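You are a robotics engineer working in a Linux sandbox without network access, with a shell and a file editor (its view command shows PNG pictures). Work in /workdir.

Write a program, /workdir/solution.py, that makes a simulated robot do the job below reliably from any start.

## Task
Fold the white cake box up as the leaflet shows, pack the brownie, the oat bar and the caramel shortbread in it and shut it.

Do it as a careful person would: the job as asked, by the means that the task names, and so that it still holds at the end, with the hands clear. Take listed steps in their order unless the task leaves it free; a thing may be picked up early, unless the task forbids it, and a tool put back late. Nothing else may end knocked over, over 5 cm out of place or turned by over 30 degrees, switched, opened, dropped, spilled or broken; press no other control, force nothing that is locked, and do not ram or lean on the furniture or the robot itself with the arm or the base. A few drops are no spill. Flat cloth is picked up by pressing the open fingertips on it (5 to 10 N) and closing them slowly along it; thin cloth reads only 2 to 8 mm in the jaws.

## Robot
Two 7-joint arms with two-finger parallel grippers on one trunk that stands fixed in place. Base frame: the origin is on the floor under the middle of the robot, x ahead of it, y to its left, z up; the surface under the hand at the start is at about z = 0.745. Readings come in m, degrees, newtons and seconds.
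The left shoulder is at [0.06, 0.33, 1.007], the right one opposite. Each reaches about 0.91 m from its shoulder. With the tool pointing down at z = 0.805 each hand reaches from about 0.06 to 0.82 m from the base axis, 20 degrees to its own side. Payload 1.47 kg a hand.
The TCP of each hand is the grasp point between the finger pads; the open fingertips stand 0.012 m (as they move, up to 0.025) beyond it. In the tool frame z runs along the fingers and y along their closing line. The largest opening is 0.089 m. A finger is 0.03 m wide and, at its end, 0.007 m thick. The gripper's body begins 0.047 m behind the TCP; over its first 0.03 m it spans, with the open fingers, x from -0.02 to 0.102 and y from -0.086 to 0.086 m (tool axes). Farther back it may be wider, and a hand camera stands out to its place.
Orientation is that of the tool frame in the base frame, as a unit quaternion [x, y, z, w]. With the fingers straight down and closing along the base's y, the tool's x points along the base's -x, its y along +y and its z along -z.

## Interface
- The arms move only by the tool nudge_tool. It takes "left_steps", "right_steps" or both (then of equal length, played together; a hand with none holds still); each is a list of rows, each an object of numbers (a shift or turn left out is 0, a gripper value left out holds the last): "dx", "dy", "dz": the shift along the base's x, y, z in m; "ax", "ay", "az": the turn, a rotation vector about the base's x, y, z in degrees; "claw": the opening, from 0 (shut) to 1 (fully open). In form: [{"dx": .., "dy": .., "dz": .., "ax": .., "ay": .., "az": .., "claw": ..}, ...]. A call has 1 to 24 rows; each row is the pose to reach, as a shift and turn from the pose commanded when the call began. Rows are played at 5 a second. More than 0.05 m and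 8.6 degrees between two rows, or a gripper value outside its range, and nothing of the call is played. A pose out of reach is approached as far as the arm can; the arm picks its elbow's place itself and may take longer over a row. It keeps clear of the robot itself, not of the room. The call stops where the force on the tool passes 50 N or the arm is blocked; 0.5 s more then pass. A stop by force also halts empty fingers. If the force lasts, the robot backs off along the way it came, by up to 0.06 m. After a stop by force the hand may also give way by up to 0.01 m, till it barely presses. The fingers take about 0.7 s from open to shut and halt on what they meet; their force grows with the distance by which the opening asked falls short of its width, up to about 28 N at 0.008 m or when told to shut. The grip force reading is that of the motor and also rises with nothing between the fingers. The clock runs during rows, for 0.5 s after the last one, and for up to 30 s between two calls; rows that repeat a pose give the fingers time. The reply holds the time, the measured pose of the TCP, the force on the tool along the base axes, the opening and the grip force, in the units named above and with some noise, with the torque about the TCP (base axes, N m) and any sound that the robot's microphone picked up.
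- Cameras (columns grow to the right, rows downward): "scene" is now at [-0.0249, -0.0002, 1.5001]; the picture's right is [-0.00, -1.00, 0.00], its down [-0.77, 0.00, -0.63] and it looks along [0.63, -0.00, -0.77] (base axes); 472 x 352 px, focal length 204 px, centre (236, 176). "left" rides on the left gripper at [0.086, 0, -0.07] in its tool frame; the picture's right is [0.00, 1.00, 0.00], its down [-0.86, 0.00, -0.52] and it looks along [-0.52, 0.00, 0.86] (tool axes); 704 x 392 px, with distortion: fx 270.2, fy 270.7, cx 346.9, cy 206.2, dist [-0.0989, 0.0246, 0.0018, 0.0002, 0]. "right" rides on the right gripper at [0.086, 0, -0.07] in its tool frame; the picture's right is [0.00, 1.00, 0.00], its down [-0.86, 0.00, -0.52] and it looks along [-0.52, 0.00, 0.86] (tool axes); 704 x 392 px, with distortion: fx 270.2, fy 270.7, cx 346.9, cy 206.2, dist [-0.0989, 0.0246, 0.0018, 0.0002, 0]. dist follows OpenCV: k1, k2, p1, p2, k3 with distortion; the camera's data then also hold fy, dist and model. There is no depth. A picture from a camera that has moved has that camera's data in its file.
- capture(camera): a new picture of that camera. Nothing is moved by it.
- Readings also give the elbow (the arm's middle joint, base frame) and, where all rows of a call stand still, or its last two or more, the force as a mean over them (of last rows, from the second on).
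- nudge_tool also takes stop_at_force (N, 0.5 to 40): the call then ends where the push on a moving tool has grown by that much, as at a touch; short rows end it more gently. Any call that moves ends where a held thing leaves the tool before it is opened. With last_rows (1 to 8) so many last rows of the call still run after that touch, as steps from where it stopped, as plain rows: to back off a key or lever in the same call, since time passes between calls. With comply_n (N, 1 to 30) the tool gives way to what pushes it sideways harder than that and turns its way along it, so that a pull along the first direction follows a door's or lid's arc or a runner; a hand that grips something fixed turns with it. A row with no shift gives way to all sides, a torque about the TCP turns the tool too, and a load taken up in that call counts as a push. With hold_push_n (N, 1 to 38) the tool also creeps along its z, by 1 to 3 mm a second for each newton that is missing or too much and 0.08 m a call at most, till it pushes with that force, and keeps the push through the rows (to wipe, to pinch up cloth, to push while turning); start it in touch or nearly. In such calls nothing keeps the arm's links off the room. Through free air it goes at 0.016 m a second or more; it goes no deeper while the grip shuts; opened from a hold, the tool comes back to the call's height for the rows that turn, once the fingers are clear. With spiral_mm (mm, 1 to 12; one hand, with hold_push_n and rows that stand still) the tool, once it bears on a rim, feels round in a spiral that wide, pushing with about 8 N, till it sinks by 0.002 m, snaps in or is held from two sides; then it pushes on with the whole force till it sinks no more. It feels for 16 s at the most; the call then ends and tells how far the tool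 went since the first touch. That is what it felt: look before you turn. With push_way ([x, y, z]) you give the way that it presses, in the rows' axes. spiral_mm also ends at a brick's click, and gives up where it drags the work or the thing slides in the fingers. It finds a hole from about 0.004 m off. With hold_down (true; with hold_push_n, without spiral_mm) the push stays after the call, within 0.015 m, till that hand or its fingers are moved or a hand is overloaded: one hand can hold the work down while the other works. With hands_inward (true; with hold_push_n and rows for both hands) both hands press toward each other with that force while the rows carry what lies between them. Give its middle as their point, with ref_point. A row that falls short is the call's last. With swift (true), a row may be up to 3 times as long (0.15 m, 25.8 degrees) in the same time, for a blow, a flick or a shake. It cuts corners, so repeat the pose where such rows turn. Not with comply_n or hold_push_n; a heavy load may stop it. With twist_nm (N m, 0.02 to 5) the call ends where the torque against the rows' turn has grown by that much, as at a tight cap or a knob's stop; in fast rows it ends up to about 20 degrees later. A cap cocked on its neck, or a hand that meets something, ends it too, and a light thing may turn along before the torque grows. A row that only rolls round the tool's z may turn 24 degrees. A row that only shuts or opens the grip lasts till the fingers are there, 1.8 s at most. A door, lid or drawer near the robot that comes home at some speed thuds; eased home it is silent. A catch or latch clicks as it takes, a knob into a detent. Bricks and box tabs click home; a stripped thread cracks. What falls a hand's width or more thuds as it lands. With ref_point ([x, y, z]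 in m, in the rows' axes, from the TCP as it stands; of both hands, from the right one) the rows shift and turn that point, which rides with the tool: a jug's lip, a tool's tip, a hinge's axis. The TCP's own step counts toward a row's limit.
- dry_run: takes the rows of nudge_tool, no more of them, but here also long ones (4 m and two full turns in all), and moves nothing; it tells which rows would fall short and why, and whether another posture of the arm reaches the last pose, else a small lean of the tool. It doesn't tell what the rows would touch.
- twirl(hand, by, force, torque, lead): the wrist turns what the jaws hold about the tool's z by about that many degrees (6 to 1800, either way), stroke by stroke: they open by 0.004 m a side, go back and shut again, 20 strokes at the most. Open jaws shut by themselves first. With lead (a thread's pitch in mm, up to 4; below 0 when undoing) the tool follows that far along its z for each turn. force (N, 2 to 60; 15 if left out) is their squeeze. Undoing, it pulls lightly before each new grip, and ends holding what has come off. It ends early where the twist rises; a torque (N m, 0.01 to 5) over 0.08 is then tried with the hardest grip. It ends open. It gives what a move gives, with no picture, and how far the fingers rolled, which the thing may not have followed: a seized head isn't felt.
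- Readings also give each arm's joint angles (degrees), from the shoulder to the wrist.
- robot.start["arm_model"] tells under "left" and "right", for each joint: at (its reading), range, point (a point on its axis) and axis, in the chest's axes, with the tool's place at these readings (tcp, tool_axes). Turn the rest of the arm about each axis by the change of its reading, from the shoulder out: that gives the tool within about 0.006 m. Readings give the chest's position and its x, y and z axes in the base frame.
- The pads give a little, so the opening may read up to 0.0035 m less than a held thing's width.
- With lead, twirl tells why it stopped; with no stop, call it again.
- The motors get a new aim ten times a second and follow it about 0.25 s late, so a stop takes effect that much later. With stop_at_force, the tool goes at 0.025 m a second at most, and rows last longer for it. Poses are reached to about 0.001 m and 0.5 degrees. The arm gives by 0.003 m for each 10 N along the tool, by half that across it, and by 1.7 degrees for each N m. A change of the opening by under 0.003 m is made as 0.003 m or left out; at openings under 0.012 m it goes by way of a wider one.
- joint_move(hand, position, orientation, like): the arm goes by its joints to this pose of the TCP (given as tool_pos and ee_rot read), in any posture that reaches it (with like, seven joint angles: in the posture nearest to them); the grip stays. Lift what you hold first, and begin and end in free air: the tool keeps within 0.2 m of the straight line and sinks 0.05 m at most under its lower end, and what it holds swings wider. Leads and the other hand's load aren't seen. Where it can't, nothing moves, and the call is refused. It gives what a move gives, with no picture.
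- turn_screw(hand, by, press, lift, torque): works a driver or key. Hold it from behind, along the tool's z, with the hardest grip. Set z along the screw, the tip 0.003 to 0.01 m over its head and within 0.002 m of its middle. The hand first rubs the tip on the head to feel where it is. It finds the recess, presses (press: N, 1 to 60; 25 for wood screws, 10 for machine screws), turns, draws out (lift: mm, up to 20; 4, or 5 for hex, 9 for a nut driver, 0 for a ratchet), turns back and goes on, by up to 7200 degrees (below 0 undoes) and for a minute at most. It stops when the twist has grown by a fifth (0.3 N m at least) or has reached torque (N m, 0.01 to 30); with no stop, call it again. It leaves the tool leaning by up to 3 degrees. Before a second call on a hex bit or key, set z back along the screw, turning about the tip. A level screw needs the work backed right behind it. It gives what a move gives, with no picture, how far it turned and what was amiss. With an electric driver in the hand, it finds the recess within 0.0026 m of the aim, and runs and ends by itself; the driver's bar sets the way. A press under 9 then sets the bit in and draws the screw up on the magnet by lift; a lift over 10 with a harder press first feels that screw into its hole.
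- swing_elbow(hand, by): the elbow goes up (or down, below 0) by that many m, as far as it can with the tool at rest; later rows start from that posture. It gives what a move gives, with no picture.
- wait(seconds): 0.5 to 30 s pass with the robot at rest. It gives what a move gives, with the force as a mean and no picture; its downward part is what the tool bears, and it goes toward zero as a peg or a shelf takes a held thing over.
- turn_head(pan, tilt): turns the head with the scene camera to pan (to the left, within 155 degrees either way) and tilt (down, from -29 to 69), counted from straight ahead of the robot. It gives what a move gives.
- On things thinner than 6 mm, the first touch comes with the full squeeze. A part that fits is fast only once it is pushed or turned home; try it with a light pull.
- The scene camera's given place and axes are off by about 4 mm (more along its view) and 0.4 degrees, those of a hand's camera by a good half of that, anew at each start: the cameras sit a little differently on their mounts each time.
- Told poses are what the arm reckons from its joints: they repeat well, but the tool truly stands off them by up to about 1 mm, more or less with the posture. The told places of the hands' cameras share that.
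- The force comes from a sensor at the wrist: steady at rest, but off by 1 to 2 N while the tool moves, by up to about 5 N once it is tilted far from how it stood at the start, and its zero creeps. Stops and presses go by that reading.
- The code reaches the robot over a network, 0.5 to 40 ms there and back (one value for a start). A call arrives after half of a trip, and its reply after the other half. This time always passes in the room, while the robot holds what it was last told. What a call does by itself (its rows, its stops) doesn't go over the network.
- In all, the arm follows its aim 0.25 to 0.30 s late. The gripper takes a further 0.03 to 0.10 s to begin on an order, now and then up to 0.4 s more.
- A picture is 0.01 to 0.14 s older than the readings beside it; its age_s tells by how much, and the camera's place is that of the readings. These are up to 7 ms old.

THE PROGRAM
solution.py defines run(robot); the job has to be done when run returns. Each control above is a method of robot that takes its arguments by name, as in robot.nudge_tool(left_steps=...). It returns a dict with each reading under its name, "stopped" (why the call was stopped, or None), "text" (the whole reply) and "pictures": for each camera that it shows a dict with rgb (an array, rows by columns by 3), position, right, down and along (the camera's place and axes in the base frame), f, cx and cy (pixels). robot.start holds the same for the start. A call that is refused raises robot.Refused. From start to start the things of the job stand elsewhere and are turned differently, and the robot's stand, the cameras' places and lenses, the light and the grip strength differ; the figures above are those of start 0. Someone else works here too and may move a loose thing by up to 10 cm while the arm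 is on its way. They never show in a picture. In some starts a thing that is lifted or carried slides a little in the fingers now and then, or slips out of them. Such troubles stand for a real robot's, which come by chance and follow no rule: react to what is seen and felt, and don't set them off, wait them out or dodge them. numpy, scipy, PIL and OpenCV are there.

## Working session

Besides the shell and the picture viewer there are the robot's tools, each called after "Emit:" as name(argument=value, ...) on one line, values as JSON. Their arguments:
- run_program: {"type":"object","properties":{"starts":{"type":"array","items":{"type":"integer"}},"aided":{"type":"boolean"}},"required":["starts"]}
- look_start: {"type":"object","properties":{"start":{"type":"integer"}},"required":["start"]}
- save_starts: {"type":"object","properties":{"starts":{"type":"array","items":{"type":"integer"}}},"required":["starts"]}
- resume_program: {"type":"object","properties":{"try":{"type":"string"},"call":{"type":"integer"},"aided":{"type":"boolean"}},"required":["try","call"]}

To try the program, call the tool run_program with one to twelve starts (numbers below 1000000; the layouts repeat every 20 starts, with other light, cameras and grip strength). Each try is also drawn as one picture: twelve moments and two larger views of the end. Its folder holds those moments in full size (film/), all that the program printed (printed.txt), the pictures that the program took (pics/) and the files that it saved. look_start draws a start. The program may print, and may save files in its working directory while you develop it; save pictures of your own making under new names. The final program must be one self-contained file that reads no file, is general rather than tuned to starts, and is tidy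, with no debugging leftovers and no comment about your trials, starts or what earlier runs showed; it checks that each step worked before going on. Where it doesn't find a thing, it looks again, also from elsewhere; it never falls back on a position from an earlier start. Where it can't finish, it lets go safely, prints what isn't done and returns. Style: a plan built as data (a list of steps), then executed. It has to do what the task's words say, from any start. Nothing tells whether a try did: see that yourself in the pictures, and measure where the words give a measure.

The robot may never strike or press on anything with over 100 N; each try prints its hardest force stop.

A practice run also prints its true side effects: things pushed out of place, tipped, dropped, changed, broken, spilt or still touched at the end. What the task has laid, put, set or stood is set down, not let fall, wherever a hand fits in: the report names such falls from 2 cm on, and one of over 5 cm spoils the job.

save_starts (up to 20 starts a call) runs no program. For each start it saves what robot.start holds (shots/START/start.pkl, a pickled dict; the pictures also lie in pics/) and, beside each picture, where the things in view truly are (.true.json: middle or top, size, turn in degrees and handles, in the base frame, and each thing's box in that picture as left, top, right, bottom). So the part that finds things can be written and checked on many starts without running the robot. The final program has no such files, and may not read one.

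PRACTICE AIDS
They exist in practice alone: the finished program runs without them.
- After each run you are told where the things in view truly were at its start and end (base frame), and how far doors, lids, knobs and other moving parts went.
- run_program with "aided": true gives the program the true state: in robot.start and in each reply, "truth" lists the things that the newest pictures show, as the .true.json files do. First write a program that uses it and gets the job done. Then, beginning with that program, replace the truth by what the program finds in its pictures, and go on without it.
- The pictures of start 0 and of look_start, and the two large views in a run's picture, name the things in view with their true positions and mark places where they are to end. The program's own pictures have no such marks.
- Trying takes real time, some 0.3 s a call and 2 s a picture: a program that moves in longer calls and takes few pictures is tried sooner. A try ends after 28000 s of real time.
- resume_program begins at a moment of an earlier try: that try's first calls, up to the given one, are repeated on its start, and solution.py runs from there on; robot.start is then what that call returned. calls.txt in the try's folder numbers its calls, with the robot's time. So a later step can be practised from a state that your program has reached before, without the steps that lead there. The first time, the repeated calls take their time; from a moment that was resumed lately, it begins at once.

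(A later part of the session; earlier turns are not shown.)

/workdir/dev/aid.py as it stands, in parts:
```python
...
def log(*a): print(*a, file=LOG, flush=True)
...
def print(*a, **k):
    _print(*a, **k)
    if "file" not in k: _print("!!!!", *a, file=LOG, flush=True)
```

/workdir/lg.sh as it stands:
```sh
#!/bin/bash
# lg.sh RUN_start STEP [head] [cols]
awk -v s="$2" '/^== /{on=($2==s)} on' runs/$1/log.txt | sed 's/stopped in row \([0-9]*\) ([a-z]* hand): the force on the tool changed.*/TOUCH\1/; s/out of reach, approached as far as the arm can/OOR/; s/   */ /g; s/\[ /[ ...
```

View /workdir/view/a.png

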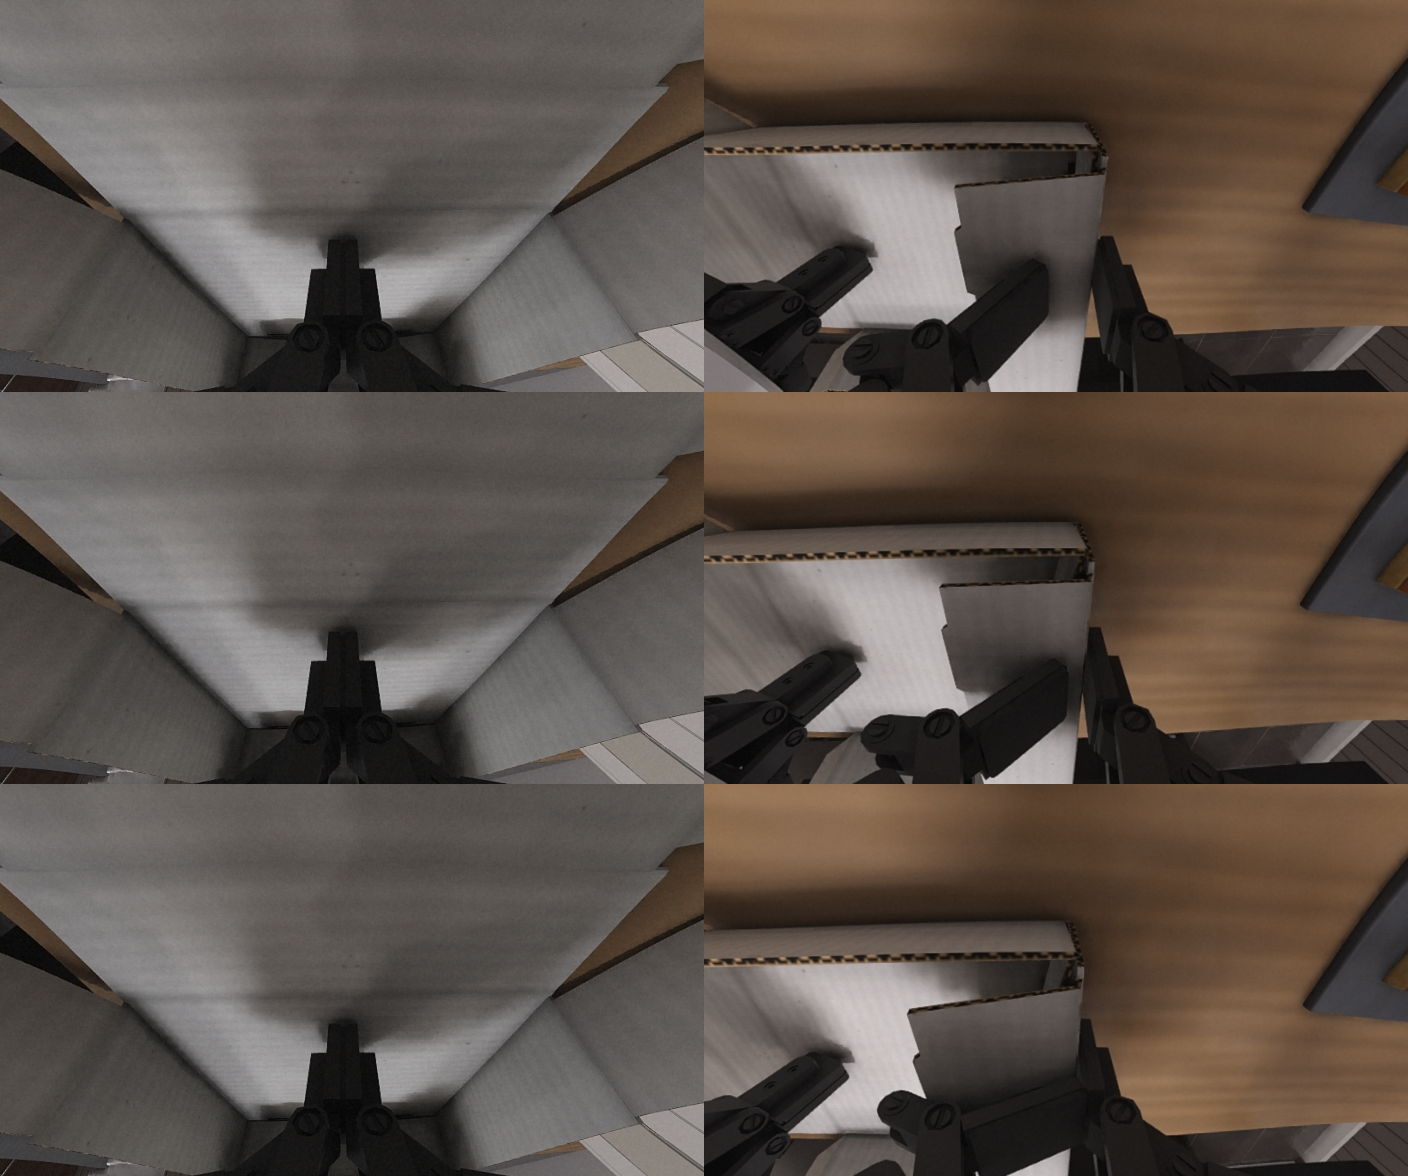

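```bash
cd /workdir && cat dev/aid.py | head -120; cat > sd.py <<'E'
import sys,re,glob
for d in sorted(sum((glob.glob('runs/'+a+'*') for a in sys.argv[1:]),[])):
    try: L=open(d+'/log.txt').read().split('\n')
    except: continue
    st={};out=[]
    for l in L:
        if l.startswith('== '):
            n=int(l.split()[1])
            if 4<=n<=9: out.append('%d:%s/%s'%(n-1,st.get('nS'),st.get('fS')))
        elif 'look' not in l:
            for k,v in re.findall(r'\b(nS|fS)=(-?\d+)',l): st[k]=v
    print(d,*out)
E
python3 sd.py 067 068 070 071 072
```

```text
# ======== development aids (never part of the final program)
import pickle, time, base64, traceback
np.set_printoptions(precision=1, suppress=True, linewidth=200)
LOG = open("log.txt", "w"); DATA = []; STATES = {}
def log(*a): print(*a, file=LOG, flush=True)
TRUE = {"left side": "near side", "right side": "far side", "lid flap": "tuck", "left lid wing": "near wing", "right lid wing": "far wing",
        "left front ear": "near front ear", "right front ear": "far front ear", "left back ear": "near back ear", "right back ear": "far back ear"}
def ab(n): return {"lid": "lid", "tuck": "T", "far wing": "fWg", "near wing": "nWg"}.get(n) or "".join(w[0] if w in ("near", "far") else w[0].upper() for w in n.split())
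class Truth:
    T = {}; A = {}; pose = None; cakes = {}; calls = 0; step = ""; shown = {}; fresh = {}
    @classmethod
    def see(c, r):
        T = {t["name"].replace("white cake box ", ""): t for t in r.get("truth", [])}
        c.fresh = T; c.T = {**c.T, **T}
        c.A.update({TRUE.get(n, n): t["now"] for n, t in T.items() if "now" in t})
        for n in CAKES:
            if n in T: c.cakes[n] = np.r_[np.array(T[n]["centre"][:2]) * 1000, T[n]["foot_top_z"][0] * 1000, T[n]["yaw"], T[n]["tilt"]]
    @classmethod
    def frame(c, T):
        P = {"left side": (-86.5, 0), "right side": (86.5, 0), "front wall": (0, -91.6), "back wall": (0, 91.6)}
        A, B = [], []
        if "white cake box" in T: A.append((0, 0)); B.append(T["white cake box"]["centre"][:2])
        for n, p in P.items():
            if n in T: A.append(p); B.append(T[n]["pivot"][:2])
        w, l = c.A.get("back wall", 0), c.A.get("lid", 0); y = 91.6 + 51 * cs(w)[0]
        if "lid" in T: A.append((0, y)); B.append(T["lid"]["pivot"][:2])
        if "lid flap" in T: A.append((0, y + 173.2 * cs(w + l)[0])); B.append(T["lid flap"]["pivot"][:2])
        if len(A) < 2: return None
        A = np.array(A, float); B = np.array(B) * 1000; a = A - A.mean(0); b = B - B.mean(0)
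        yaw = np.degrees(np.arctan2((a[:, 0] * b[:, 1] - a[:, 1] * b[:, 0]).sum(), (a * b).sum()))
        return np.r_[B.mean(0) - turn("z", yaw).apply(np.r_[A.mean(0), 0])[:2], yaw]
_call = Arms.call
def call(self, control, **k):
    stopped = _call(self, control, **k); Truth.calls += 1; Truth.see(self.reply)
    if control != "capture":
        hs = [h for h in HANDS if h + "_steps" in k or k.get("hand") == h]
        ch = {n: v for n, v in Truth.A.items() if abs(v - Truth.shown.get(n, 0)) > 0.9}; Truth.shown.update(ch)
        b = Truth.fresh.get("white cake box")
        extra = [l[:75] if 'as much' in l else l[:200] for l in self.reply["text"].split("\n") if not l.startswith(("t:", "left_", "right_", "chest", "head pan", "stops so far")) and "joints allow" not in l]
        log(f"{Truth.calls:4d} {self.reply['t']:.0f}s", *[f"{h[0].upper()} {self.tip(h)} F{self.force(h)} w{self.measured(h).width:.1f}/{self.reply[h+'_grasp_force']:.0f} j{self.reply[h+'_joint angles'][0]:.0f}/{self.reply[h+'_joint angles'][6]:.0f}" for h in hs],
            " ".join(f"{ab(n)}={v:.0f}" for n, v in ch.items()), f"|{self.local(np.array(b['centre'])*1000).round().astype(int)} t{b['tilt']}" if b else "", *extra)
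    return stopped
Arms.call = call
def views(self, *cameras):
    out = []
    for camera in cameras:
        r = self.robot.capture(camera=camera); p = r["pictures"][camera]; Truth.calls += 1; Truth.see(r)
        v = View(camera, p, self.balls(camera), self.mounts[camera]); out.append(v)
        v.raw = dict(name=camera, call=Truth.calls, meta={k: x for k, x in p.items() if k != "rgb"}, balls=v.balls, png=cv2.imencode(".png", p["rgb"])[1], truth=Truth.fresh)
    Truth.views = out
    return out
Job.views = views
def true_box(job, vs):
    T = {}
    for v in vs[-3:]: T.update(v.raw["truth"])
    pose = Truth.frame(T)
    return {**job.box, **Truth.A, **(dict(zip(POSE, pose)) if pose is not None else {})}
def record(job, kind, args, vs, prior):
    DATA.append(dict(kind=kind, step=Truth.step, args=args, prior=prior, views=[v.raw for v in vs], box=true_box(job, vs), cakes=dict(Truth.cakes), mounts=dict(job.mounts),
                     reply={k: x for k, x in job.reply.items() if k not in ("pictures", "truth")}, aims={h: (a.position, a.rotation.as_quat(), a.width) for h, a in job.aims.items()}))
_look, _find = Job.look, Job.find_blank
def look(self, folds=(), or_unmoved=False):
    prior = {**self.box, **dict(folds)}; t = time.process_time(); ok = True
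    try: _look(self, folds, or_unmoved)
    except Trouble: ok = False; raise
    finally:
        vs = Truth.views; record(self, "look", tuple(folds), vs, prior); T = DATA[-1]["box"]; DATA[-1]["found"] = dict(self.box)
        log("   look", "" if ok else "FAILED", self.pose, "err", self.pose - [T[k] for k in POSE], "%.2f" % support(vs, self.box).mean(), *[f"{ab(n)}={T[n]:.1f}{self.box[n]-T[n]:+.1f}" for n in folds], "%.1fs" % (time.process_time() - t))
        if MODE == "truth": self.box = T
def find_blank(self, vs):
    try: return _find(self, vs)
    finally:
        record(self, "blank", (), vs, dict(self.box)); T = DATA[-1]["box"]
        log("   blank", self.pose, "err", self.pose - [T[k] for k in POSE], [round(np.r_[support([v], self.box), 0].mean(), 2) for v in vs])
_look_for = Job.look_for
def look_for(self, name, middle, reach, least=0.38):
    others = later(name); ok = _look_for(self, name, middle, reach, least); record(self, "cakes", (name, middle, reach), Truth.views, dict(self.box)); DATA[-1]["wood"] = self.table.colour
    log("   cake", name, ok, self.cakes.get(name), "true", Truth.cakes.get(name), name in Truth.fresh, *[f"| {self.cakes[o] - Truth.cakes[o][:4] if o in self.cakes else None}" for o in others])
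    return ok
Job.look, Job.find_blank, Job.look_for = look, find_blank, look_for
def run(robot):
    job = Job(robot); Truth.see(robot.start); first = 0
    if STATE:
        s = pickle.loads(base64.b64decode(STATE)); first = s["number"]; Truth.calls = s["calls"]; Truth.A = s["A"]; Truth.cakes = s["tc"]
        job.box, job.mounts, job.cakes, job.vacated = s["box"], s["mounts"], s["cakes"], s.get("vacated")
        job.aims = {h: Aim(p, Rotation.from_quat(q), w) for h, (p, q, w) in s["aims"].items()}
        job.work_place = s.get("work")
        if s["table"]: job.table = Table.__new__(Table); job.table.__dict__.update(s["table"])
        job.pinned = PINS[s["pin"]] if s["pin"] is not None else None
    try:
        for number, step in list(enumerate(PLAN))[first:STOP]:
            STATES[number] = pickle.dumps(dict(number=number, calls=Truth.calls, A=Truth.A, tc=Truth.cakes, box=job.box, mounts=job.mounts, cakes=job.cakes, vacated=job.vacated, work=job.work_place, table=job.table and job.table.__dict__,
                aims={h: (a.position, a.rotation.as_quat(), a.width) for h, a in job.aims.items()}, pin=[p is job.pinned for p in PINS].index(True) if job.pinned else None))
            Truth.step = step.name; log(f"== {number} {step.name} (after call {Truth.calls})")
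            if not carry_out(job, step):
                job.let_go(); print("FAILED", number, step.name); break
        else: print("END", STOP)
    except Exception as e:
        log(traceback.format_exc()); print("CRASH", repr(e)[:100])
    finally:
        pickle.dump(DATA, open("data.pkl", "wb")); pickle.dump(STATES, open("states.pkl", "wb"))
PINS = [SIDE_PINS[1], SIDE_PINS[-1], FRONT_PIN, DRAG_PINS["right"], BACK_PIN, LID_PIN]
_print = print
def print(*a, **k):
    _print(*a, **k)
    if "file" not in k: _print("!!!!", *a, file=LOG, flush=True)
runs/067_start64 3:89/89 4:87/89 5:87/87 6:86/86 7:89/89 8:89/89
runs/067_start69 3:90/89 4:88/89 5:88/86 6:85/85 7:89/89 8:89/89
runs/067_start70 3:90/88 4:87/88 5:87/87 6:87/87 7:88/88 8:88/88
runs/067_start71 3:89/90 4:88/90 5:88/87 6:87/87
runs/067_start73 3:89/89 4:86/89 5:86/86 6:86/86
runs/067_start78 3:90/89 4:87/89 5:87/88 6:87/86
runs/068_start70 3:90/88 4:87/88 5:87/87 6:86/87 7:89/89 8:89/89
runs/068_start71 3:89/90 4:88/90 5:88/87 6:87/87 7:88/88 8:88/88
runs/068_start73 3:89/91 4:88/91 5:88/87 6:86/87 7:89/89 8:89/89
runs/068_start78 3:90/89 4:88/89 5:88/87 6:87/87 7:89/89 8:89/89
runs/068_start80 3:90/91 4:87/91 5:87/88 6:87/86 7:89/89 8:89/89
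runs/068_start94 3:90/89 4:87/89 5:87/89 6:86/86 7:89/89 8:89/89
runs/071_start105 3:89/88 4:88/88 5:88/88
runs/071_start107 3:89/88 4:87/88 5:87/88
runs/072_start104 3:91/89 4:87/89 5:87/87 6:86/87
runs/072_start105 3:89/91 4:88/91 5:88/87 6:87/87 7:88/88 8:88/88
runs/072_start107 3:90/88 4:88/88 5:88/87 6:86/86 7:89/89 8:89/89
runs/072_start108 3:90/91 4:87/91 5:87/87 6:87/86 7:89/89 8:89/89
runs/072_start116 3:89/91 4:87/91 5:87/88 6:86/86 7:89/89 8:89/89
runs/072_start117 3:90/89 4:87/89 5:87/88 6:87/86 7:88/89 8:88/89
runs/072_start119 3:89/89 4:88/89 5:88/88 6:88/88 7:88/88 8:88/88
```

```bash
cd /workdir && ./lg.sh 072_start104 4 40 200;  ./lg.sh 072_start104 5 40 200; ./lg.sh 072_start104 6 40 200
```

```text
== 4 fold the near front ear in (after call 104)
 105 162s L [-2.5 13.9 109.2] F[0.2 -0.2 0. ] j1/71 |[-4 -3 1] t0
 106 167s R [-66.8 -153.1 117.8] F[-0.3 0.3 0.2] j24/26 |[-4 -3 1] t0
 107 168s R [-59.7 -169.8 119.7] F[-0.2 0.2 0. ] j24/43 |[-4 -3 1] t0
 108 170s L [-0.2 59.7 99.8] F[0.3 -0.1 0.2] j0/76 |[-4 -3 1] t0
 look [487.2 153.5 0.3] err [0.6 -0.1 0. ] 0.97 0.3s
 112 171s L [0. 59.9 70.2] F[0.1 -0.5 0.4] j1/74 |[0 1 1] t0
 113 174s L [0. 59.7 8.1] F[-0.1 -0.2 1.8] j1/67 |[0 1 1] t0
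 114 176s L [-0.1 59.6 7.5] F[-2.9 0.8 21.6] j1/67 |[0 1 1] t0
 115 176s L [-0.1 59.7 7.4] F[-1. 1.1 23.9] j1/67 |[0 1 1] t0
 116 178s L [-0. 59.6 7.3] F[-0.3 3.7 23.3] j1/67 |[0 1 1] t0
 look [487.4 152.8 0.4] err [0.8 -0.7 0.1] 0.91 0.2s
 120 182s R [-109.8 -129.4 104. ] F[-0.2 0. 0.4] w79.5/0 j38/166 |[0 1 1] t0
 121 185s R [-107. -130.2 33.5] F[1.9 -1. 0.2] w2.8/25 j38/168 nS=88 nFE=-24
 122 190s R [-44.4 -104.9 36.6] F[2.7 0.6 -0.2] w2.8/26 j25/78 nFE=69 |[-1 0 1] t0
 123 196s R [-68.9 -45.6 36.2] F[3.9 1.4 0.4] w3.6/25 j18/3 nS=86 nFE=158 |[0 -1 1] t0
 124 198s R [-39.6 -92. 37. ] F[3.2 -0.8 1.5] w3.1/25 j24/62 nS=87 nFE=87 |[-1 -1 1] t0
 125 203s R [-40. -92.3 37.2] F[3.2 -0.4 2.1] w3.1/25 j22/63 |[-1 -2 1] t0
 126 208s R [-40.2 -92.1 37.2] F[3.5 -0.6 2.4] w3.1/25 j23/63 |[-1 -2 1] t0
 127 211s R [-45.3 -91.4 111.5] F[-0.4 0.3 0.2] w24.1/0 j21/59 nFE=85 |[-1 -2 1] t0
 look [486. 150.3 0.1] err [0.2 -0.9 0.2] 0.88 nFE=85.2-1.9 1.5s
== 5 fold the far front ear in (after call 130)
 131 213s L [0.5 60.4 7.5] F[0.9 2. 22.5] j1/67 |[0 1 1] t0
 132 214s L [0.6 60.3 7.5] F[-0.6 2.7 23.3] j1/67 |[0 1 1] t0
 look [486.2 150.3 0.1] err [0.4 -0.9 0.1] 0.88 0.3s
 136 218s R [109.4 -129.5 103.8] F[-0.3 0.1 0. ] w79.5/0 j6/-66 |[0 1 1] t0
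 137 222s R [107.4 -128.7 34.7] F[0.3 -0.1 1.9] w3.1/25 j6/-65 |[0 1 1] t0
 138 227s R [46.5 -106.9 35.8] F[2.8 -1.4 -0.2] w2.8/25 j18/27 |[-1 0 1] t0
 139 232s R [69.9 -48.2 35.4] F[-4.6 -8.8 4.5] w3.1/25 j36/110 fS=87 |[-1 0 1] t0
 140 235s R [43.3 -92.8 36.6] F[2.9 -1.4 0.3] w3.1/26 j23/44 |[-1 1 1] t0
 141 239s R [43. -92.7 36.7] F[4.2 -1.3 -0.6] w3.1/24 j22/44 |[-1 1 1] t0
 142 244s R [42.9 -92.6 36.7] F[3.3 -2.2 -0.8] w2.8/25 j22/45 |[-1 1 1] t0
 143 247s R [44.5 -91.3 112.1] F[-0.2 0.3 0.5] w24.1/0 j22/43 |[-1 1 1] t0
 look [485.6 149.7 -0.4] err [0.4 -0.9 0. ] 0.90 fFE=84.0-1.7 1.4s
== 6 raise the front wall (after call 146)
 look [485.6 149.7 -0.4] err [0.5 -0.9 0. ] 0.90 0.2s
 150 252s R [-0.6 -220.6 109.9] F[-0.1 0.4 0.4] j23/121 fFE=84 |[-1 1 1] t0
 look [485.1 151.1 -0.7] err [-0.1 0.5 -0.3] 0.89 0.2s
 154 254s R [-0.3 -220.4 20.2] F[-0.1 -0. 0.3] j24/123
 155 256s R [-1. -220.3 5.1] F[-0.1 0.2 0.1] j24/123
 156 258s R [2.2 -215.8 3.3] F[-1.9 -6.1 12.5] j25/124
 157 259s L [0.3 59. 7.3] F[-1.7 7.8 23.8] j2/68 R [2.9 -213.6 3.1] F[-2.7 -8.5 14.3] j26/125
 158 260s R [2.9 -213.5 3. ] F[-2.2 -12.2 11.8] j26/125
 159 262s R [2.9 -213.5 3. ] F[-1.2 -12.4 8.6] j26/125
 160 263s R [3. -213.5 3. ] F[-0.4 -12.2 6.9] j26/125
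 161 264s R [2.9 -213.5 3.1] F[1.3 -10.9 2.5] j26/125
 162 267s R [-0.6 -176.3 50.6] F[-0.2 0.1 0.2] j28/127 WT=2 IW=22
 163 269s L [0.5 59. 7.4] F[-0.9 3. 23.6] j2/67 R [-0.3 -220. 44.6] F[-0.5 0.2 0.3] j25/122
 164 270s R [-0.5 -220.6 69.9] F[-0.6 0.4 -0.2] j24/122
 look [485.1 150.8 -0.8] err [-0.1 0.2 -0.2] 0.89 IW=22.5+3.1 1.5s
 168 273s R [-0.9 -220.5 110.4] F[-0.3 0.3 0. ] j24/122
 look [485. 150.5 -0.8] err [-0.3 -0.1 -0.3] 0.90 IW=22.5+4.9 1.4s
 172 278s R [-0.6 -223.5 97.3] F[-0.5 0.5 0.2] w45.9/0 j5/-16
 173 281s R [-0.3 -161.1 25.7] F[-1.5 1.3 2.8] w3.1/25 j10/-19 WT=11 IW=46
 174 286s R [-0.3 -123.7 68.6] F[-2.1 -0.2 3.3] w2.8/25 j50/51 nS=86 FW=45 WT=13 IW=51 |[1 0 1] t0
 175 289s R [-0.3 -144.4 126.5] F[-0.5 0.4 0.4] w29.7/0 j36/32 FW=42 WT=5 IW=26 |[1 0 1] t0
 176 292s R [-0.2 -160.8 130.9] F[-0.3 0.1 0.6] j46/124 |[1 0 1] t0
 look [486.4 150.9 -0.2] err [0.6 0.8 -0.1] 0.83 FW=42.0+0.6 WT=4.9-2.9 IW=25.7+2.1 0.4s
```

```bash
cd /workdir && cat src/c_vision.py src/d_table.py
```

```text
# ---------------------------------------------------------------- pictures

MOUNT_PLAY = {"left": (0.7, 0.07), "right": (0.7, 0.07), "scene": (1.4, 0.14)}


class View:
    """One picture with its camera's geometry and the balls that cover the hands in it."""

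    def __init__(self, name, picture, balls, mount):
        self.name, self.balls = name, balls
        self.rgb = picture["rgb"].astype(np.float32)
        red, _, blue = cv2.split(cv2.GaussianBlur(self.rgb, (0, 0), 0.7))
        self.card = np.dstack([np.log(blue + 25), np.log((blue + 25) / (red + 25))])
        self.told_eye = np.array(picture["position"]) * 1000
        self.told_axes = np.array([picture[k] for k in ("right", "down", "along")])
        self.focal = np.array([picture["f"], picture.get("fy", picture["f"])])
        self.centre = np.array([picture["cx"], picture["cy"]]) - 0.5
        self.dist = picture.get("dist", np.zeros(5))
        self.mount(mount)

    def mount(self, error):
        """Allow for the camera's shift and turn on its mount, given in its own axes."""
        self.eye = self.told_eye + error[:3] @ self.told_axes
        self.axes = Rotation.from_rotvec(np.radians(error[3:])).as_matrix() @ self.told_axes

    def pixels(self, points):
        local = (points - self.eye) @ self.axes.T
        depth = np.maximum(local[..., 2], 1e-3)
        x, y = np.clip(local[..., 0] / depth, -2, 2), np.clip(local[..., 1] / depth, -2, 2)
        k1, k2, p1, p2, k3 = self.dist
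        r2 = x * x + y * y
        gain = 1 + r2 * (k1 + r2 * (k2 + r2 * k3))
        bent = [x * gain + 2 * p1 * x * y + p2 * (r2 + 2 * x * x), y * gain + p1 * (r2 + 2 * y * y) + 2 * p2 * x * y]
        return np.stack(bent, -1) * self.focal + self.centre

    def shows(self, points, margin=4):
        """Which points lie in the picture and are not behind a hand."""
        pixels = self.pixels(points)
        seen = ((pixels > margin) & (pixels < np.array(self.rgb.shape[1::-1]) - 1 - margin)).all(-1)
        ways = points - self.eye
        lengths = (ways * ways).sum(-1)
        for centre, radius in self.balls:
            to = centre - self.eye
            t = np.clip(ways @ to / lengths, 0, 1)
            seen &= to @ to - 2 * t * (ways @ to) + t * t * lengths > radius ** 2
        return seen

    def sample(self, image, pixels):
        """Image values at a grid of pixel positions."""
        return cv2.remap(image, pixels.astype(np.float32), None, cv2.INTER_LINEAR, borderMode=cv2.BORDER_REPLICATE)

    def whiteness(self):
        """About 1 on white card, about 0 on wood and on dark things."""
        rgb = cv2.GaussianBlur(self.rgb, (0, 0), 1.5)
        pale = (rgb[..., 2] / (rgb[..., 0] + 5) - 0.55) / 0.15
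        bright = (rgb[..., 2] / np.percentile(rgb[..., 2], 98) - 0.35) / 0.2
        return np.clip(np.minimum(pale, bright), 0, 1)


def rim_points(frames, index, face):
    own = frames[RIM_PANEL[index]]
    flat = np.column_stack([RIM_POINT[index], face * CARD / 2, np.ones(len(index))])
    return np.einsum("nij,nj->ni", own, flat)[:, :3]


class Edges:
    """The box's edges that a view should show: steps from white to darker, and brown cut edges on white."""

    def __init__(self, view, box):
        frames, every = panel_frames(box), np.arange(len(RIM_PANEL))
        own = frames[RIM_PANEL]
        toward = unit(view.eye - rim_points(frames, every, np.zeros(len(every))))
        face = np.sign((toward * own[:, :3, 2]).sum(1))
        points, backs = rim_points(frames, every, face), rim_points(frames, every, -face)
        out = np.einsum("nij,nj->ni", own[:, :3, :2], RIM_NORMAL)
        along = np.cross(own[:, :3, 2], out)
        across = unit(np.cross(along, toward))
        across *= np.sign((across * out).sum(1, keepdims=True))
        pixels = view.pixels(points)
        normal = unit((view.pixels(points + along) - pixels)[:, ::-1] * [1, -1] + 1e-9)
        scale = ((view.pixels(points + across) - pixels) * normal).sum(1)
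        normal *= np.sign(scale)[:, None]
        scale = np.maximum(np.abs(scale), 0.05)
        stripe = ((view.pixels(backs) - pixels) * normal).sum(1)
        beyond = points + across * ((np.maximum(stripe, 0) + 2.5) / scale + 2 * ~RIM_CUT)[:, None]
        before, behind = (first_hit(frames, view.eye, p) for p in (points - across * 2 / scale[:, None], beyond))
        on_white = np.isfinite(behind)
        keep = view.shows(points) & view.shows(beyond) & (first_hit(frames, view.eye, points - out * 0.3) > 0.995)
        keep &= np.isfinite(before) & (before > 0.98) & (np.abs((along * toward).sum(1)) < 0.9)
        keep &= np.where(on_white, RIM_CUT & (stripe > 1) & (behind > 0.995), RIM_CUT | (stripe < 0.5))
        self.view, self.index, self.face = view, every[keep], face[keep]
        self.pixels, self.stripe = pixels[keep], np.where(on_white, stripe, 0)[keep]
        self.normal, self.slack = normal[keep], np.hypot(1, scale * np.where(RIM_CUT, 0.35, 0.7))[keep]

    def strength(self, shifts):
        """How strongly the picture shows each edge at these shifts along its normal, in units of its slack."""
        if not len(self.index):
            return np.zeros((0, len(shifts)))

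        def card(at):
            return self.view.sample(self.view.card, self.pixels[:, None] + self.normal[:, None] * at[..., None])

        shifts = shifts * self.slack[:, None]
        widen = np.where(self.stripe > 0, np.maximum(2 - self.stripe, 0) / 2, 0)[:, None]
        near, far = shifts - widen, shifts + self.stripe[:, None] + widen
        fall, rise = ((card(a) - card(b)).max(-1) for a, b in ((near - 1, near + 1), (far + 1, far - 1)))
        return np.where(self.stripe[:, None] > 0, np.minimum(fall + rise, 3 * np.minimum(fall, rise)), fall)

    def offsets(self, reach):
        """The shift at which each edge is found within reach, and how sure that is (0 to 1)."""
        shifts = np.arange(-reach, reach + 0.1, 0.25)
        strength = self.strength(shifts)
        best = (np.minimum(strength, 0.3) + 0.3 * strength) * (1 - 0.4 * (shifts / reach) ** 2)
        best[:, 1:-1] *= (strength[:, 1:-1] >= strength[:, :-2]) & (strength[:, 1:-1] >= strength[:, 2:])
        peak = best[:, 1:-1].argmax(1) + 1
        rows = np.arange(len(peak))
        return shifts[peak], np.clip((strength[rows, peak] - 0.06) / 0.12, 0, 1) * (best[rows, peak] > 0)

    def support(self, reach):
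        return np.clip((self.strength(np.arange(-reach, reach + 0.1, 0.5)).max(1, initial=0) - 0.06) / 0.12, 0, 1)

    def shifts(self, frames):
        """How far along their normals these edges lie when the panels have other frames."""
        return ((self.view.pixels(rim_points(frames, self.index, self.face)) - self.pixels) * self.normal).sum(1) / self.slack


def adjust(views, box, free, mounts=None, reaches=(10, 7, 5, 3, 2.5, 2.5)):
    """Fit entries of box to the views' edges (free tells how far each may be off); with mounts, the cameras too."""
    cameras = sorted({v.name for v in views}) if mounts is not None else []
    start = np.r_[[box[k] for k in free], np.zeros(6 * len(cameras))]
    spread = np.concatenate([list(free.values())] + [np.repeat(MOUNT_PLAY[name], 3) for name in cameras])

    def apply(values):
        for i, name in enumerate(cameras):
            mounts[name] = values[len(free) + 6 * i:][:6]
            for view in views:
                if view.name == name:
                    view.mount(mounts[name])
        return {**box, **dict(zip(free, values))}

    values = np.concatenate([start[:len(free)]] + [mounts[name] for name in cameras])
    for reach in reaches:
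        state = apply(values)
        edges = [Edges(view, state) for view in views]
        offset, sure = np.concatenate([e.offsets(reach) for e in edges], axis=1)
        nudged = (panel_frames(apply(values + 0.01 * d)) for d in np.eye(len(values)))
        slopes = np.column_stack([np.concatenate([e.shifts(frames) for e in edges]) / 0.01 for frames in nudged])
        step = np.zeros(len(values))
        for width in (reach, reach / 2, reach / 4, reach / 4):
            weighted = slopes.T * sure / (1 + ((offset - slopes @ step) / width) ** 2) ** 2
            step = np.linalg.solve(weighted @ slopes + np.diag(1 / spread ** 2),
                                   weighted @ offset + (start - values) / spread ** 2)
        values = values + step
    return apply(values)


def support(views, box, panels=PANELS, reach=1.5):
    """For each edge point of these panels that the views should show, how well they bear it out (0 to 1)."""
    numbers = [list(PANELS).index(name) for name in panels]
    return np.concatenate([e.support(reach)[np.isin(RIM_PANEL[e.index], numbers)] for e in (Edges(view, box) for view in views)])


def merit(views, box, panels=PANELS, reach=1.5):
    return (support(views, box, panels, reach) - 0.4).sum()


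def riders(name, others):
    """A panel and those that hang on it, short of the others."""
    return [name] + [rider for child, panel in PANELS.items() if panel.parent == name and child not in others
                     for rider in riders(child, others)]


def broad(folds):
    return [name for name in folds if np.ptp(PANELS[name].outline, axis=0).min() > 10]


def borne_out(views, box, folds=(), share=0.72):
    """Whether the views show this share of the box's edges, and each of these folds, as box has them."""
    whole, *parts = (support(views, box, panels) for panels in [PANELS] + [riders(name, folds) for name in broad(folds)])
    return len(whole) > 100 and whole.mean() > share and all(part.sum() > 0.6 * len(part) - 3 for part in parts)


def fit(views, box, moved):
    """The box near this one that suits the views best. A lone or doubtful fold that has moved is sought at all angles."""
    free = {**{name: 0.5 for name in PANELS if abs(box[name]) > 3}, **dict.fromkeys(moved, 3), **LOOSE}
    best = rival = adjust(views, box, free)
    if not moved or len(moved) > 1 and borne_out(views, best, moved):
        return best
    for name in broad(moved):
        rival = max(({**rival, name: angle} for angle in np.arange(-60, 101, 3.0)),
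                    key=lambda state: merit(views, state, riders(name, moved), 3) - 0.03 * abs(state[name] - box[name]))
    return max(best, adjust(views, rival, free), key=lambda state: merit(views, state))


def search(views, box, shift, swing, step=12.0):
    """The rough poses, best first, within shift and swing of box that put it on white and a margin off it."""
    moves = np.arange(-shift, shift + 1, step)
    grid = np.stack(np.meshgrid(moves, moves, [0]), -1).reshape(-1, 1, 3)
    yaws = np.arange(-swing, swing + 1, step / 2.5)
    scores = np.zeros((len(yaws), len(grid)))
    frames, middle = panel_frames(box), np.array([box["x"], box["y"], 0])
    for view in views:
        index = np.arange(0, len(RIM_PANEL), 8)
        points = rim_points(frames, index, np.zeros(len(index)))
        out = np.einsum("nij,nj->ni", frames[RIM_PANEL[index], :3, :2], RIM_NORMAL[index]) * step
        outline = ~np.isfinite(first_hit(frames, view.eye, points + out))
        white = view.whiteness()
        for row, yaw in zip(scores, yaws):
            inner, outer = (turn("z", yaw).apply(p[outline] - middle) + middle + grid for p in (points - out, points + out))
            contrast = view.sample(white, view.pixels(inner)) - view.sample(white, view.pixels(outer))
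            pixels = view.pixels(outer)
            row += (contrast * ((pixels > 0) & (pixels < white.shape[::-1])).all(-1)).sum(1)
    best = np.argsort(-scores.max(1))[:3]
    return [{**box, "x": box["x"] + dx, "y": box["y"] + dy, "yaw": box["yaw"] + yaws[i]}
            for i in best for dx, dy, _ in [grid[scores[i].argmax(), 0]]]


# ---------------------------------------------------------------- room on the table

class Table:
    """A map of the table: its near edge, how far each place is from other things, and its colour in the last view."""

    CELL, CORNER = 4.0, np.array([160.0, -520.0])

    def __init__(self, views, box):
        x, y = np.meshgrid(np.arange(200), np.arange(320), indexing="ij")
        cells = np.stack([x, y], -1) * self.CELL + self.CORNER
        points = np.dstack([cells, np.full(x.shape, TABLE)])
        card = np.zeros(x.shape, np.uint8)
        for panel in PANELS.values():
            outline = place(np.column_stack([panel.outline, np.zeros(len(panel.outline))]), *(box[k] for k in POSE))
            cv2.fillPoly(card, [self.cell(outline)[:, ::-1].astype(np.int32)], 1)
        seen, other = np.zeros((2, *x.shape))
        edges = []
        for view in views:
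            shown, rgb = view.shows(points), view.sample(view.rgb, view.pixels(points))
            if (shown & (card > 0)).sum() < 200:
                continue
            red, _, blue = cv2.split(rgb / np.median(rgb[shown & (card > 0)], axis=0))
            wood = (blue < 0.78 * red) & (red > 0.2)
            self.colour = np.median(rgb[shown & wood], axis=0)
            seen, other = seen + shown, other + (shown & ~wood)
            if view.eye[0] > 420:
                top = cv2.morphologyEx((shown & wood).astype(np.uint8), cv2.MORPH_OPEN, np.ones((3, 3)))
                first, column = top.argmax(0), np.arange(top.shape[1])
                edges += list(first[(first > 3) & shown[first - 3, column] & (card[first - 3, column] == 0)])
        if len(edges) < 20:
            raise Trouble("the table's edge is not in sight")
        self.edge = self.CORNER[0] + self.CELL * (np.median(edges) - 0.5)
        taken = (other > 0.45 * seen) & (cv2.dilate(card, np.ones((5, 5))) == 0) & (cells[..., 0] > self.edge + 25)
        taken = cv2.morphologyEx(taken.astype(np.uint8), cv2.MORPH_OPEN, np.ones((5, 5)))
        self.room = cv2.distanceTransform(1 - taken, cv2.DIST_L2, 5) * self.CELL

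    def cell(self, points):
        return np.clip(np.rint((points[..., :2] - self.CORNER) / self.CELL).astype(int), 0, (199, 319))

    def crowding(self, footprint, pose):
        """How far a footprint in the box frame intrudes on a margin round the other things."""
        i, j = self.cell(place(footprint, *pose)).T
        return np.maximum(16 - self.room[i, j], 0).max()

    def best_place(self, footprint):
        """The place nearest to the arms' liking at which the footprint is free and the base well on the table."""
        def cost(pose):
            near_side_at_edge = abs(pose[0] - 140 - self.edge) < 14
            return 50 * self.crowding(footprint, pose) + 60 * near_side_at_edge + np.hypot(pose[0] - 475, pose[1] - 150)

        return min(((x, y, 0.0) for x in np.arange(self.edge + 102, 600, 4) for y in np.arange(110, 300, 4)), key=cost)

    def way(self, start, goal):
        """Poses that slide the flat blank from start to goal clear of the other things."""
        def poses(via):
            corners = np.array([start, np.add(start, (*via, 0)), goal])
            return np.concatenate([np.linspace(a, b, 12)[1:] for a, b in zip(corners, corners[1:])])

        def cost(via):
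            off_table = sum(max(self.edge + 30 - place(SLIDE_POINTS, *pose)[:, 0].min(), 0) for pose in poses(via))
            return 5 * (off_table + sum(self.crowding(FLAT_PRINT, pose) for pose in poses(via))) + np.hypot(*via)

        return poses(min(((dx, dy) for dx in range(-60, 61, 20) for dy in range(0, 101, 20)), key=cost))


def patch(x0, x1, y0, y1):
    return np.array([(x, y, 0) for x in np.linspace(x0, x1, 12) for y in np.linspace(y0, y1, 12)])


SLIDE_POINTS = np.array([(0, 117, 0), (0, -117, 0)])
FLAT_PRINT = np.column_stack([RIM_POINT, np.zeros(len(RIM_POINT))])[RIM_CUT]
FOLDING_PRINT = np.vstack([FLAT_PRINT, patch(140, 222, -5, 45), patch(-10, 10, -232, -200)])
CLOSING_PRINT = np.vstack([patch(-100, 100, -125, 0), patch(-140, 165, 0, 380)])
```

```bash
cd /workdir && ./lg.sh 072_start107 1 30 220; ./lg.sh 072_start107 6 60 220
```

```text
== 1 slide the blank to the work place (after call 13)
 14 23s L [-0. 117.5 69.7] F[0.8 0.2 -0.3] w0.0/18 j4/-27 R [-0.7 -117.4 69.5] F[-0.1 0.1 -0.4] w0.0/18 j32/63 |[0 1 1] t0
 look [447.9 195.7 -15.5] err [-0.1 -0.9 -0.2] 0.99 0.2s
 18 25s L [0.1 117.3 12.3] F[0.1 -0.1 0.3] w0.0/18 j4/-31 R [0.1 -116.8 12.1] F[-0.2 -0.1 0.3] w0.0/19 j33/65 |[0 1 1] t0
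 19 26s L [-0.1 117.1 3. ] F[-4. -1.6 10.4] w0.0/18 j4/-32 R [0. -116.8 3. ] F[-1.7 -3.9 8.8] w0.0/18 j34/65 |[0 1 1] t0
 20 32s L [-79. 76. 3.1] F[4.6 4.6 11.3] w0.0/18 j6/-15 R [-5.7 -141.9 3. ] F[-4. 0.9 10.8] w0.0/18 j23/41 WT=1 |[-31 -19 1] t0
 21 33s L [-82.6 71.2 3.5] F[0.6 -0.6 1. ] w0.0/18 j7/-12 R [-1.9 -144.9 3.5] F[0.3 -0.7 1.6] w0.0/18 j22/38 |[-31 -23 1] t0 stopped in row 1 (left hand): the force on the tool passed its limit at 50 N (the readings are 
!!!! slide the blank to the work place: stopped in row 1 (left hand): the force on the tool passed its limit at 50 N (the readings are from after the stop); the commanded pose is now the measured one
 22 36s L [-89.6 85. 121.7] F[0.1 0. 0. ] w0.0/18 j1/-2 |[-31 -22 1] t0
 23 39s R [4.1 -160.5 122. ] F[-0.2 -0.1 0. ] w0.0/18 j16/32 |[-31 -22 2] t0
 look [412. 181.8 -1.7] err [0.4 -0.8 -0. ] 0.99 0.9s
 27 41s L [-0. 116.6 70.2] F[0.7 -0.3 -0.2] w0.0/18 j4/-13 R [-0.2 -116.5 70.1] F[-0.2 -0.2 -0.1] w0.0/18 j22/48 |[0 1 2] t0
 look [411.8 182.2 -1.7] err [0.2 -0.4 -0.1] 0.98 0.2s
== 6 raise the front wall (after call 141)
 look [410.7 179.8 -2.1] err [-0.2 -1.3 -0.1] 0.90 0.2s
 145 241s R [-0.3 -220.9 109.9] F[-0.4 -0.2 -0.5] w0.0/17 j122/108 fFE=84 |[0 1 1] t0
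 146 246s R [-0.2 -221.4 109.9] F[-0.3 -0.3 -0.5] w0.0/17 j-63/83 |[0 1 1] t0
 look [410.6 180.1 -2.1] err [-0.2 -0.7 -0.1] 0.78 0.2s
 150 248s R [-0.7 -221.2 19.5] F[-0.5 -0.3 -0.6] w0.0/16 j-63/82 |[0 1 1] t0
 151 249s R [-0.4 -221.4 4.7] F[-0.3 -0.4 -0.4] w0.0/16 j-64/81 |[0 1 1] t0
 152 251s R [1.2 -215.4 0.3] F[-0.3 -4.7 7.2] w0.0/17 j-64/83 |[0 1 1] t0
 153 252s L [0.5 59.2 7.3] F[0.3 7.4 22.8] w0.0/16 j-0/59 R [1.2 -212.7 0.3] F[-1.6 -6.9 9.8] w0.0/16 j-64/83 |[0 1 1] t0
 154 254s R [1.3 -212.7 0.2] F[-1.3 -12.8 7.3] w0.0/16 j-64/84 |[0 1 1] t0
 155 255s R [1.3 -212.7 0.2] F[0.1 -12.1 3.4] w0.0/16 j-64/84 |[0 1 1] t0
 156 258s R [0. -180.1 46.1] F[-0.4 -4.1 1.1] w0.0/16 j-64/88 FW=6 WT=19 IW=45 |[0 1 1] t0
 157 260s L [0.5 59.1 7.3] F[-0.1 1.7 23.3] w0.0/16 j-0/59 R [-0.3 -220.3 40.3] F[-0.2 -0.7 -0.5] w0.0/16 j-63/82 FW=0 WT=6 IW=19 |[0 1 1] t0
 158 261s R [0.1 -221.7 109.9] F[-0.1 -0.3 -0.7] w0.0/17 j-63/84 |[0 1 1] t0
 look [410.6 179.7 -2.1] err [-0.3 -1. -0.2] 0.78 IW=18.8+7.6 1.3s
 162 266s R [-0.2 -225. 97.1] F[-0.1 -0. -0.3] w46.4/0 j-63/-28 |[0 1 1] t0
 163 269s R [-0.3 -162.9 25.3] F[1.1 -0.4 1.8] w3.2/20 j-67/-26 WT=15 IW=42 |[0 1 1] t0
 164 274s R [-0.6 -123.7 67.6] F[-3.3 0.9 1.5] w2.7/19 j-73/18 nS=86 FW=43 WT=17 IW=48 |[0 1 1] t0
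 165 277s R [0.4 -144.6 126.7] F[-0.3 -0.4 -0.6] w29.9/0 j-62/1 FW=42 WT=7 IW=24 |[0 1 1] t0
 166 281s R [-0.2 -160.9 129.5] F[-0.3 -0.5 -0.4] w0.0/18 j-65/91 fS=86 |[0 1 1] t0
 look FAILED [410.6 179.7 -2.1] err [-0.4 -0.8 -0.1] 0.58 FW=41.6-41.6 WT=6.9-6.9 IW=23.7+2.7 2.5s
!!!! raise the front wall: the box is not seen as it should be
 170 287s R [0.5 -163.9 249.7] F[-0.2 -0.4 -0.5] w0.0/18 j-68/94 |[0 1 1] t0
 171 290s L [-8.1 88. 111.4] F[0.9 -0.7 -0.1] w0.0/18 j-5/69 |[-3 2 2] t0
 172 290s R [0.2 -163.8 248.9] F[-0.4 -0.3 -0.4] w0.0/17 j-67/95 |[-3 2 2] t0
 look FAILED [410.6 179.7 -2.1] err [3. -1.9 0.1] 0.57 FW=41.6-41.6 WT=6.9-6.9 IW=23.6+2.8 4.7s
 176 296s L [-8.4 87.7 252. ] F[0.5 -1.3 -0.7] w0.0/18 j-7/78 |[-3 2 2] t0
 177 298s L [51.2 222.3 250.9] F[-0.1 0.1 -0.1] w0.0/18 j-14/79 |[-3 2 2] t0
 178 298s R [0.3 -163.5 250.4] F[-0.6 -0.7 -0.4] w0.0/18 j-67/95 |[-3 2 2] t0
 179 301s R [77.1 -477.5 250.1] F[-0.5 -0.5 -0.2] w0.0/18 j6/94 |[-3 2 2] t0
 look [408. 180.5 -2.1] err [0.3 -1. -0. ] 0.98 FW=40.7-18.8 WT=6.9-6.4 IW=23.6+73.0 2.5s
 183 305s L [-0.5 60.7 100. ] F[0.8 -0.8 -0.1] w0.0/18 j1/70 |[0 1 2] t0
 look [407.9 181. -2. ] err [0.1 -0.6 0.1] 0.96 0.2s
 187 306s L [-0.3 60. 69.4] F[0.7 -0.8 -0.9] w0.0/17 j2/67 |[0 1 2] t0
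 188 310s L [0.2 59.9 8.5] F[0.9 -1. 0. ] w0.0/18 j3/58 |[0 1 1] t0
 189 311s L [0.2 59.8 7.4] F[-1.6 0.5 20.1] w0.0/16 j3/58 |[0 1 1] t0
 190 312s L [0.2 59.8 7.2] F[-2.2 2.4 24.8] w0.0/16 j3/58 |[0 1 1] t0
 191 312s L [0.3 59.8 7.2] F[-1. 2.4 23.9] w0.0/16 j3/57 |[0 1 1] t0
 look [408.8 180.8 -1.7] err [1. -0.8 0.3] 0.86 0.2s
 195 316s R [-0.4 -86.5 128.9] F[-0.9 -0.4 -0.3] w46.1/0 j44/69 |[-1 0 1] t0
 196 320s R [-0.2 -132.5 47. ] F[-0.4 -0.5 -0.3] w0.0/16 j38/72 FW=33 IW=22 |[-1 0 1] t0
!!!! raise the front wall: the jaws do not hold the inner wall
 197 323s R [-0.5 -88.4 155.2] F[-0.2 -0.4 -0.7] w0.0/16 j45/68 |[-1 0 1] t0
 198 326s L [-8.5 88. 111.3] F[0.3 -0.6 -0.9] w0.0/18 j-2/69 |[-5 1 1] t0
 look [404.6 181. -2.1] err [0.2 -0.7 0. ] 0.97 FW=33.3+0.7 WT=6.1-5.5 IW=22.1+5.5 2.5s
```

```bash
cd /workdir && cat t9.py; grep -n -i "50 N\|force" runs/072_start107/calls.txt | head -5; sed -n 18,24p runs/072_start107/calls.txt | cut -c1-400; ls runs/072_start107
```

```text
from vt import *
r,step=sys.argv[1],sys.argv[2]; k=int(sys.argv[3])
d=[d for d in load(r) if d['step']==step and d['kind']=='look' and len(d['args'])>=int(sys.argv[4])][k]
V=mkviews(d,d['mounts']); f=fit(V,d['prior'],d['args']); T=d['box']
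for nm,b in (('prior',d['prior']),('fit',f),('true',T),('truefit',adjust(V,T,{**dict.fromkeys(d['args'],3),**LOOSE}))):
    print(nm,pose(b),[round(b[n],1) for n in d['args']],'%.2f'%support(V,b).mean(),round(merit(V,b)),[(round(float(p.sum())),len(p)) for p in (support(V,b,riders(n,d['args'])) for n in d['args'])])
ims=[draw(v,f) for v in V]; ims[2]=cv2.resize(ims[2],(526,392)); cv2.imwrite('view/a.png',np.hstack(ims))
18 24.9 s nudge_tool
19 26.4 s nudge_tool
20 31.7 s nudge_tool
21 32.7 s nudge_tool
22 35.7 s nudge_tool
23 38.6 s nudge_tool
24 38.6 s capture
calls.txt
data.pkl
film
film.png
log.txt
pics
printed.txt
solution.py
states.pkl
```

```bash
cd /workdir && cat runs/072_start107/printed.txt; python3 t9.py 072_start107 "raise the front wall" 0 3 && cp view/a.png view/b.png; python3 t9.py 072_start107 "raise the front wall" 2 3 && python3 -c "
import cv2,numpy as np
cv2.imwrite('view/a.png',np.vstack([cv2.imread('view/b.png'),cv2.imread('view/a.png')]))"
```

```text
slide the blank to the work place: stopped in row 1 (left hand): the force on the tool passed its limit at 50 N (the readings are from after the stop); the commanded pose is now the measured one
raise the front wall: the box is not seen as it should be
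raise the front wall: the jaws do not hold the inner wall
END None
prior [410.6 179.7  -2.1] [43, 3, 29] 0.70 116 [(8, 18), (0, 1), (17, 71)]
fit [411.2 179.7  -2. ] [np.float64(43.1), np.float64(1.5), np.float64(52.9)] 0.77 130 [(7, 17), (0, 1), (48, 78)]
true [411.  180.6  -2.1] [41.6, 6.9, 23.7] 0.72 124 [(8, 18), (0, 1), (25, 64)]
truefit [411.  179.2  -2.1] [np.float64(42.4), np.float64(6.9), np.float64(23.7)] 0.73 127 [(8, 18), (0, 1), (26, 66)]
prior [410.6 179.7  -2.1] [43, 3, 29] 0.98 276 [(20, 20), (1, 1), (37, 37)]
fit [407.9 180.5  -2.1] [np.float64(41.2), np.float64(1.8), np.float64(27.9)] 0.99 284 [(20, 20), (1, 1), (38, 38)]
true [407.6 181.6  -2.1] [40.7, 6.9, 23.6] 0.99 284 [(20, 20), (1, 1), (38, 38)]
truefit [407.9 180.5  -2.1] [np.float64(40.8), np.float64(6.6), np.float64(23.4)] 0.99 284 [(20, 20), (1, 1), (38, 38)]
```

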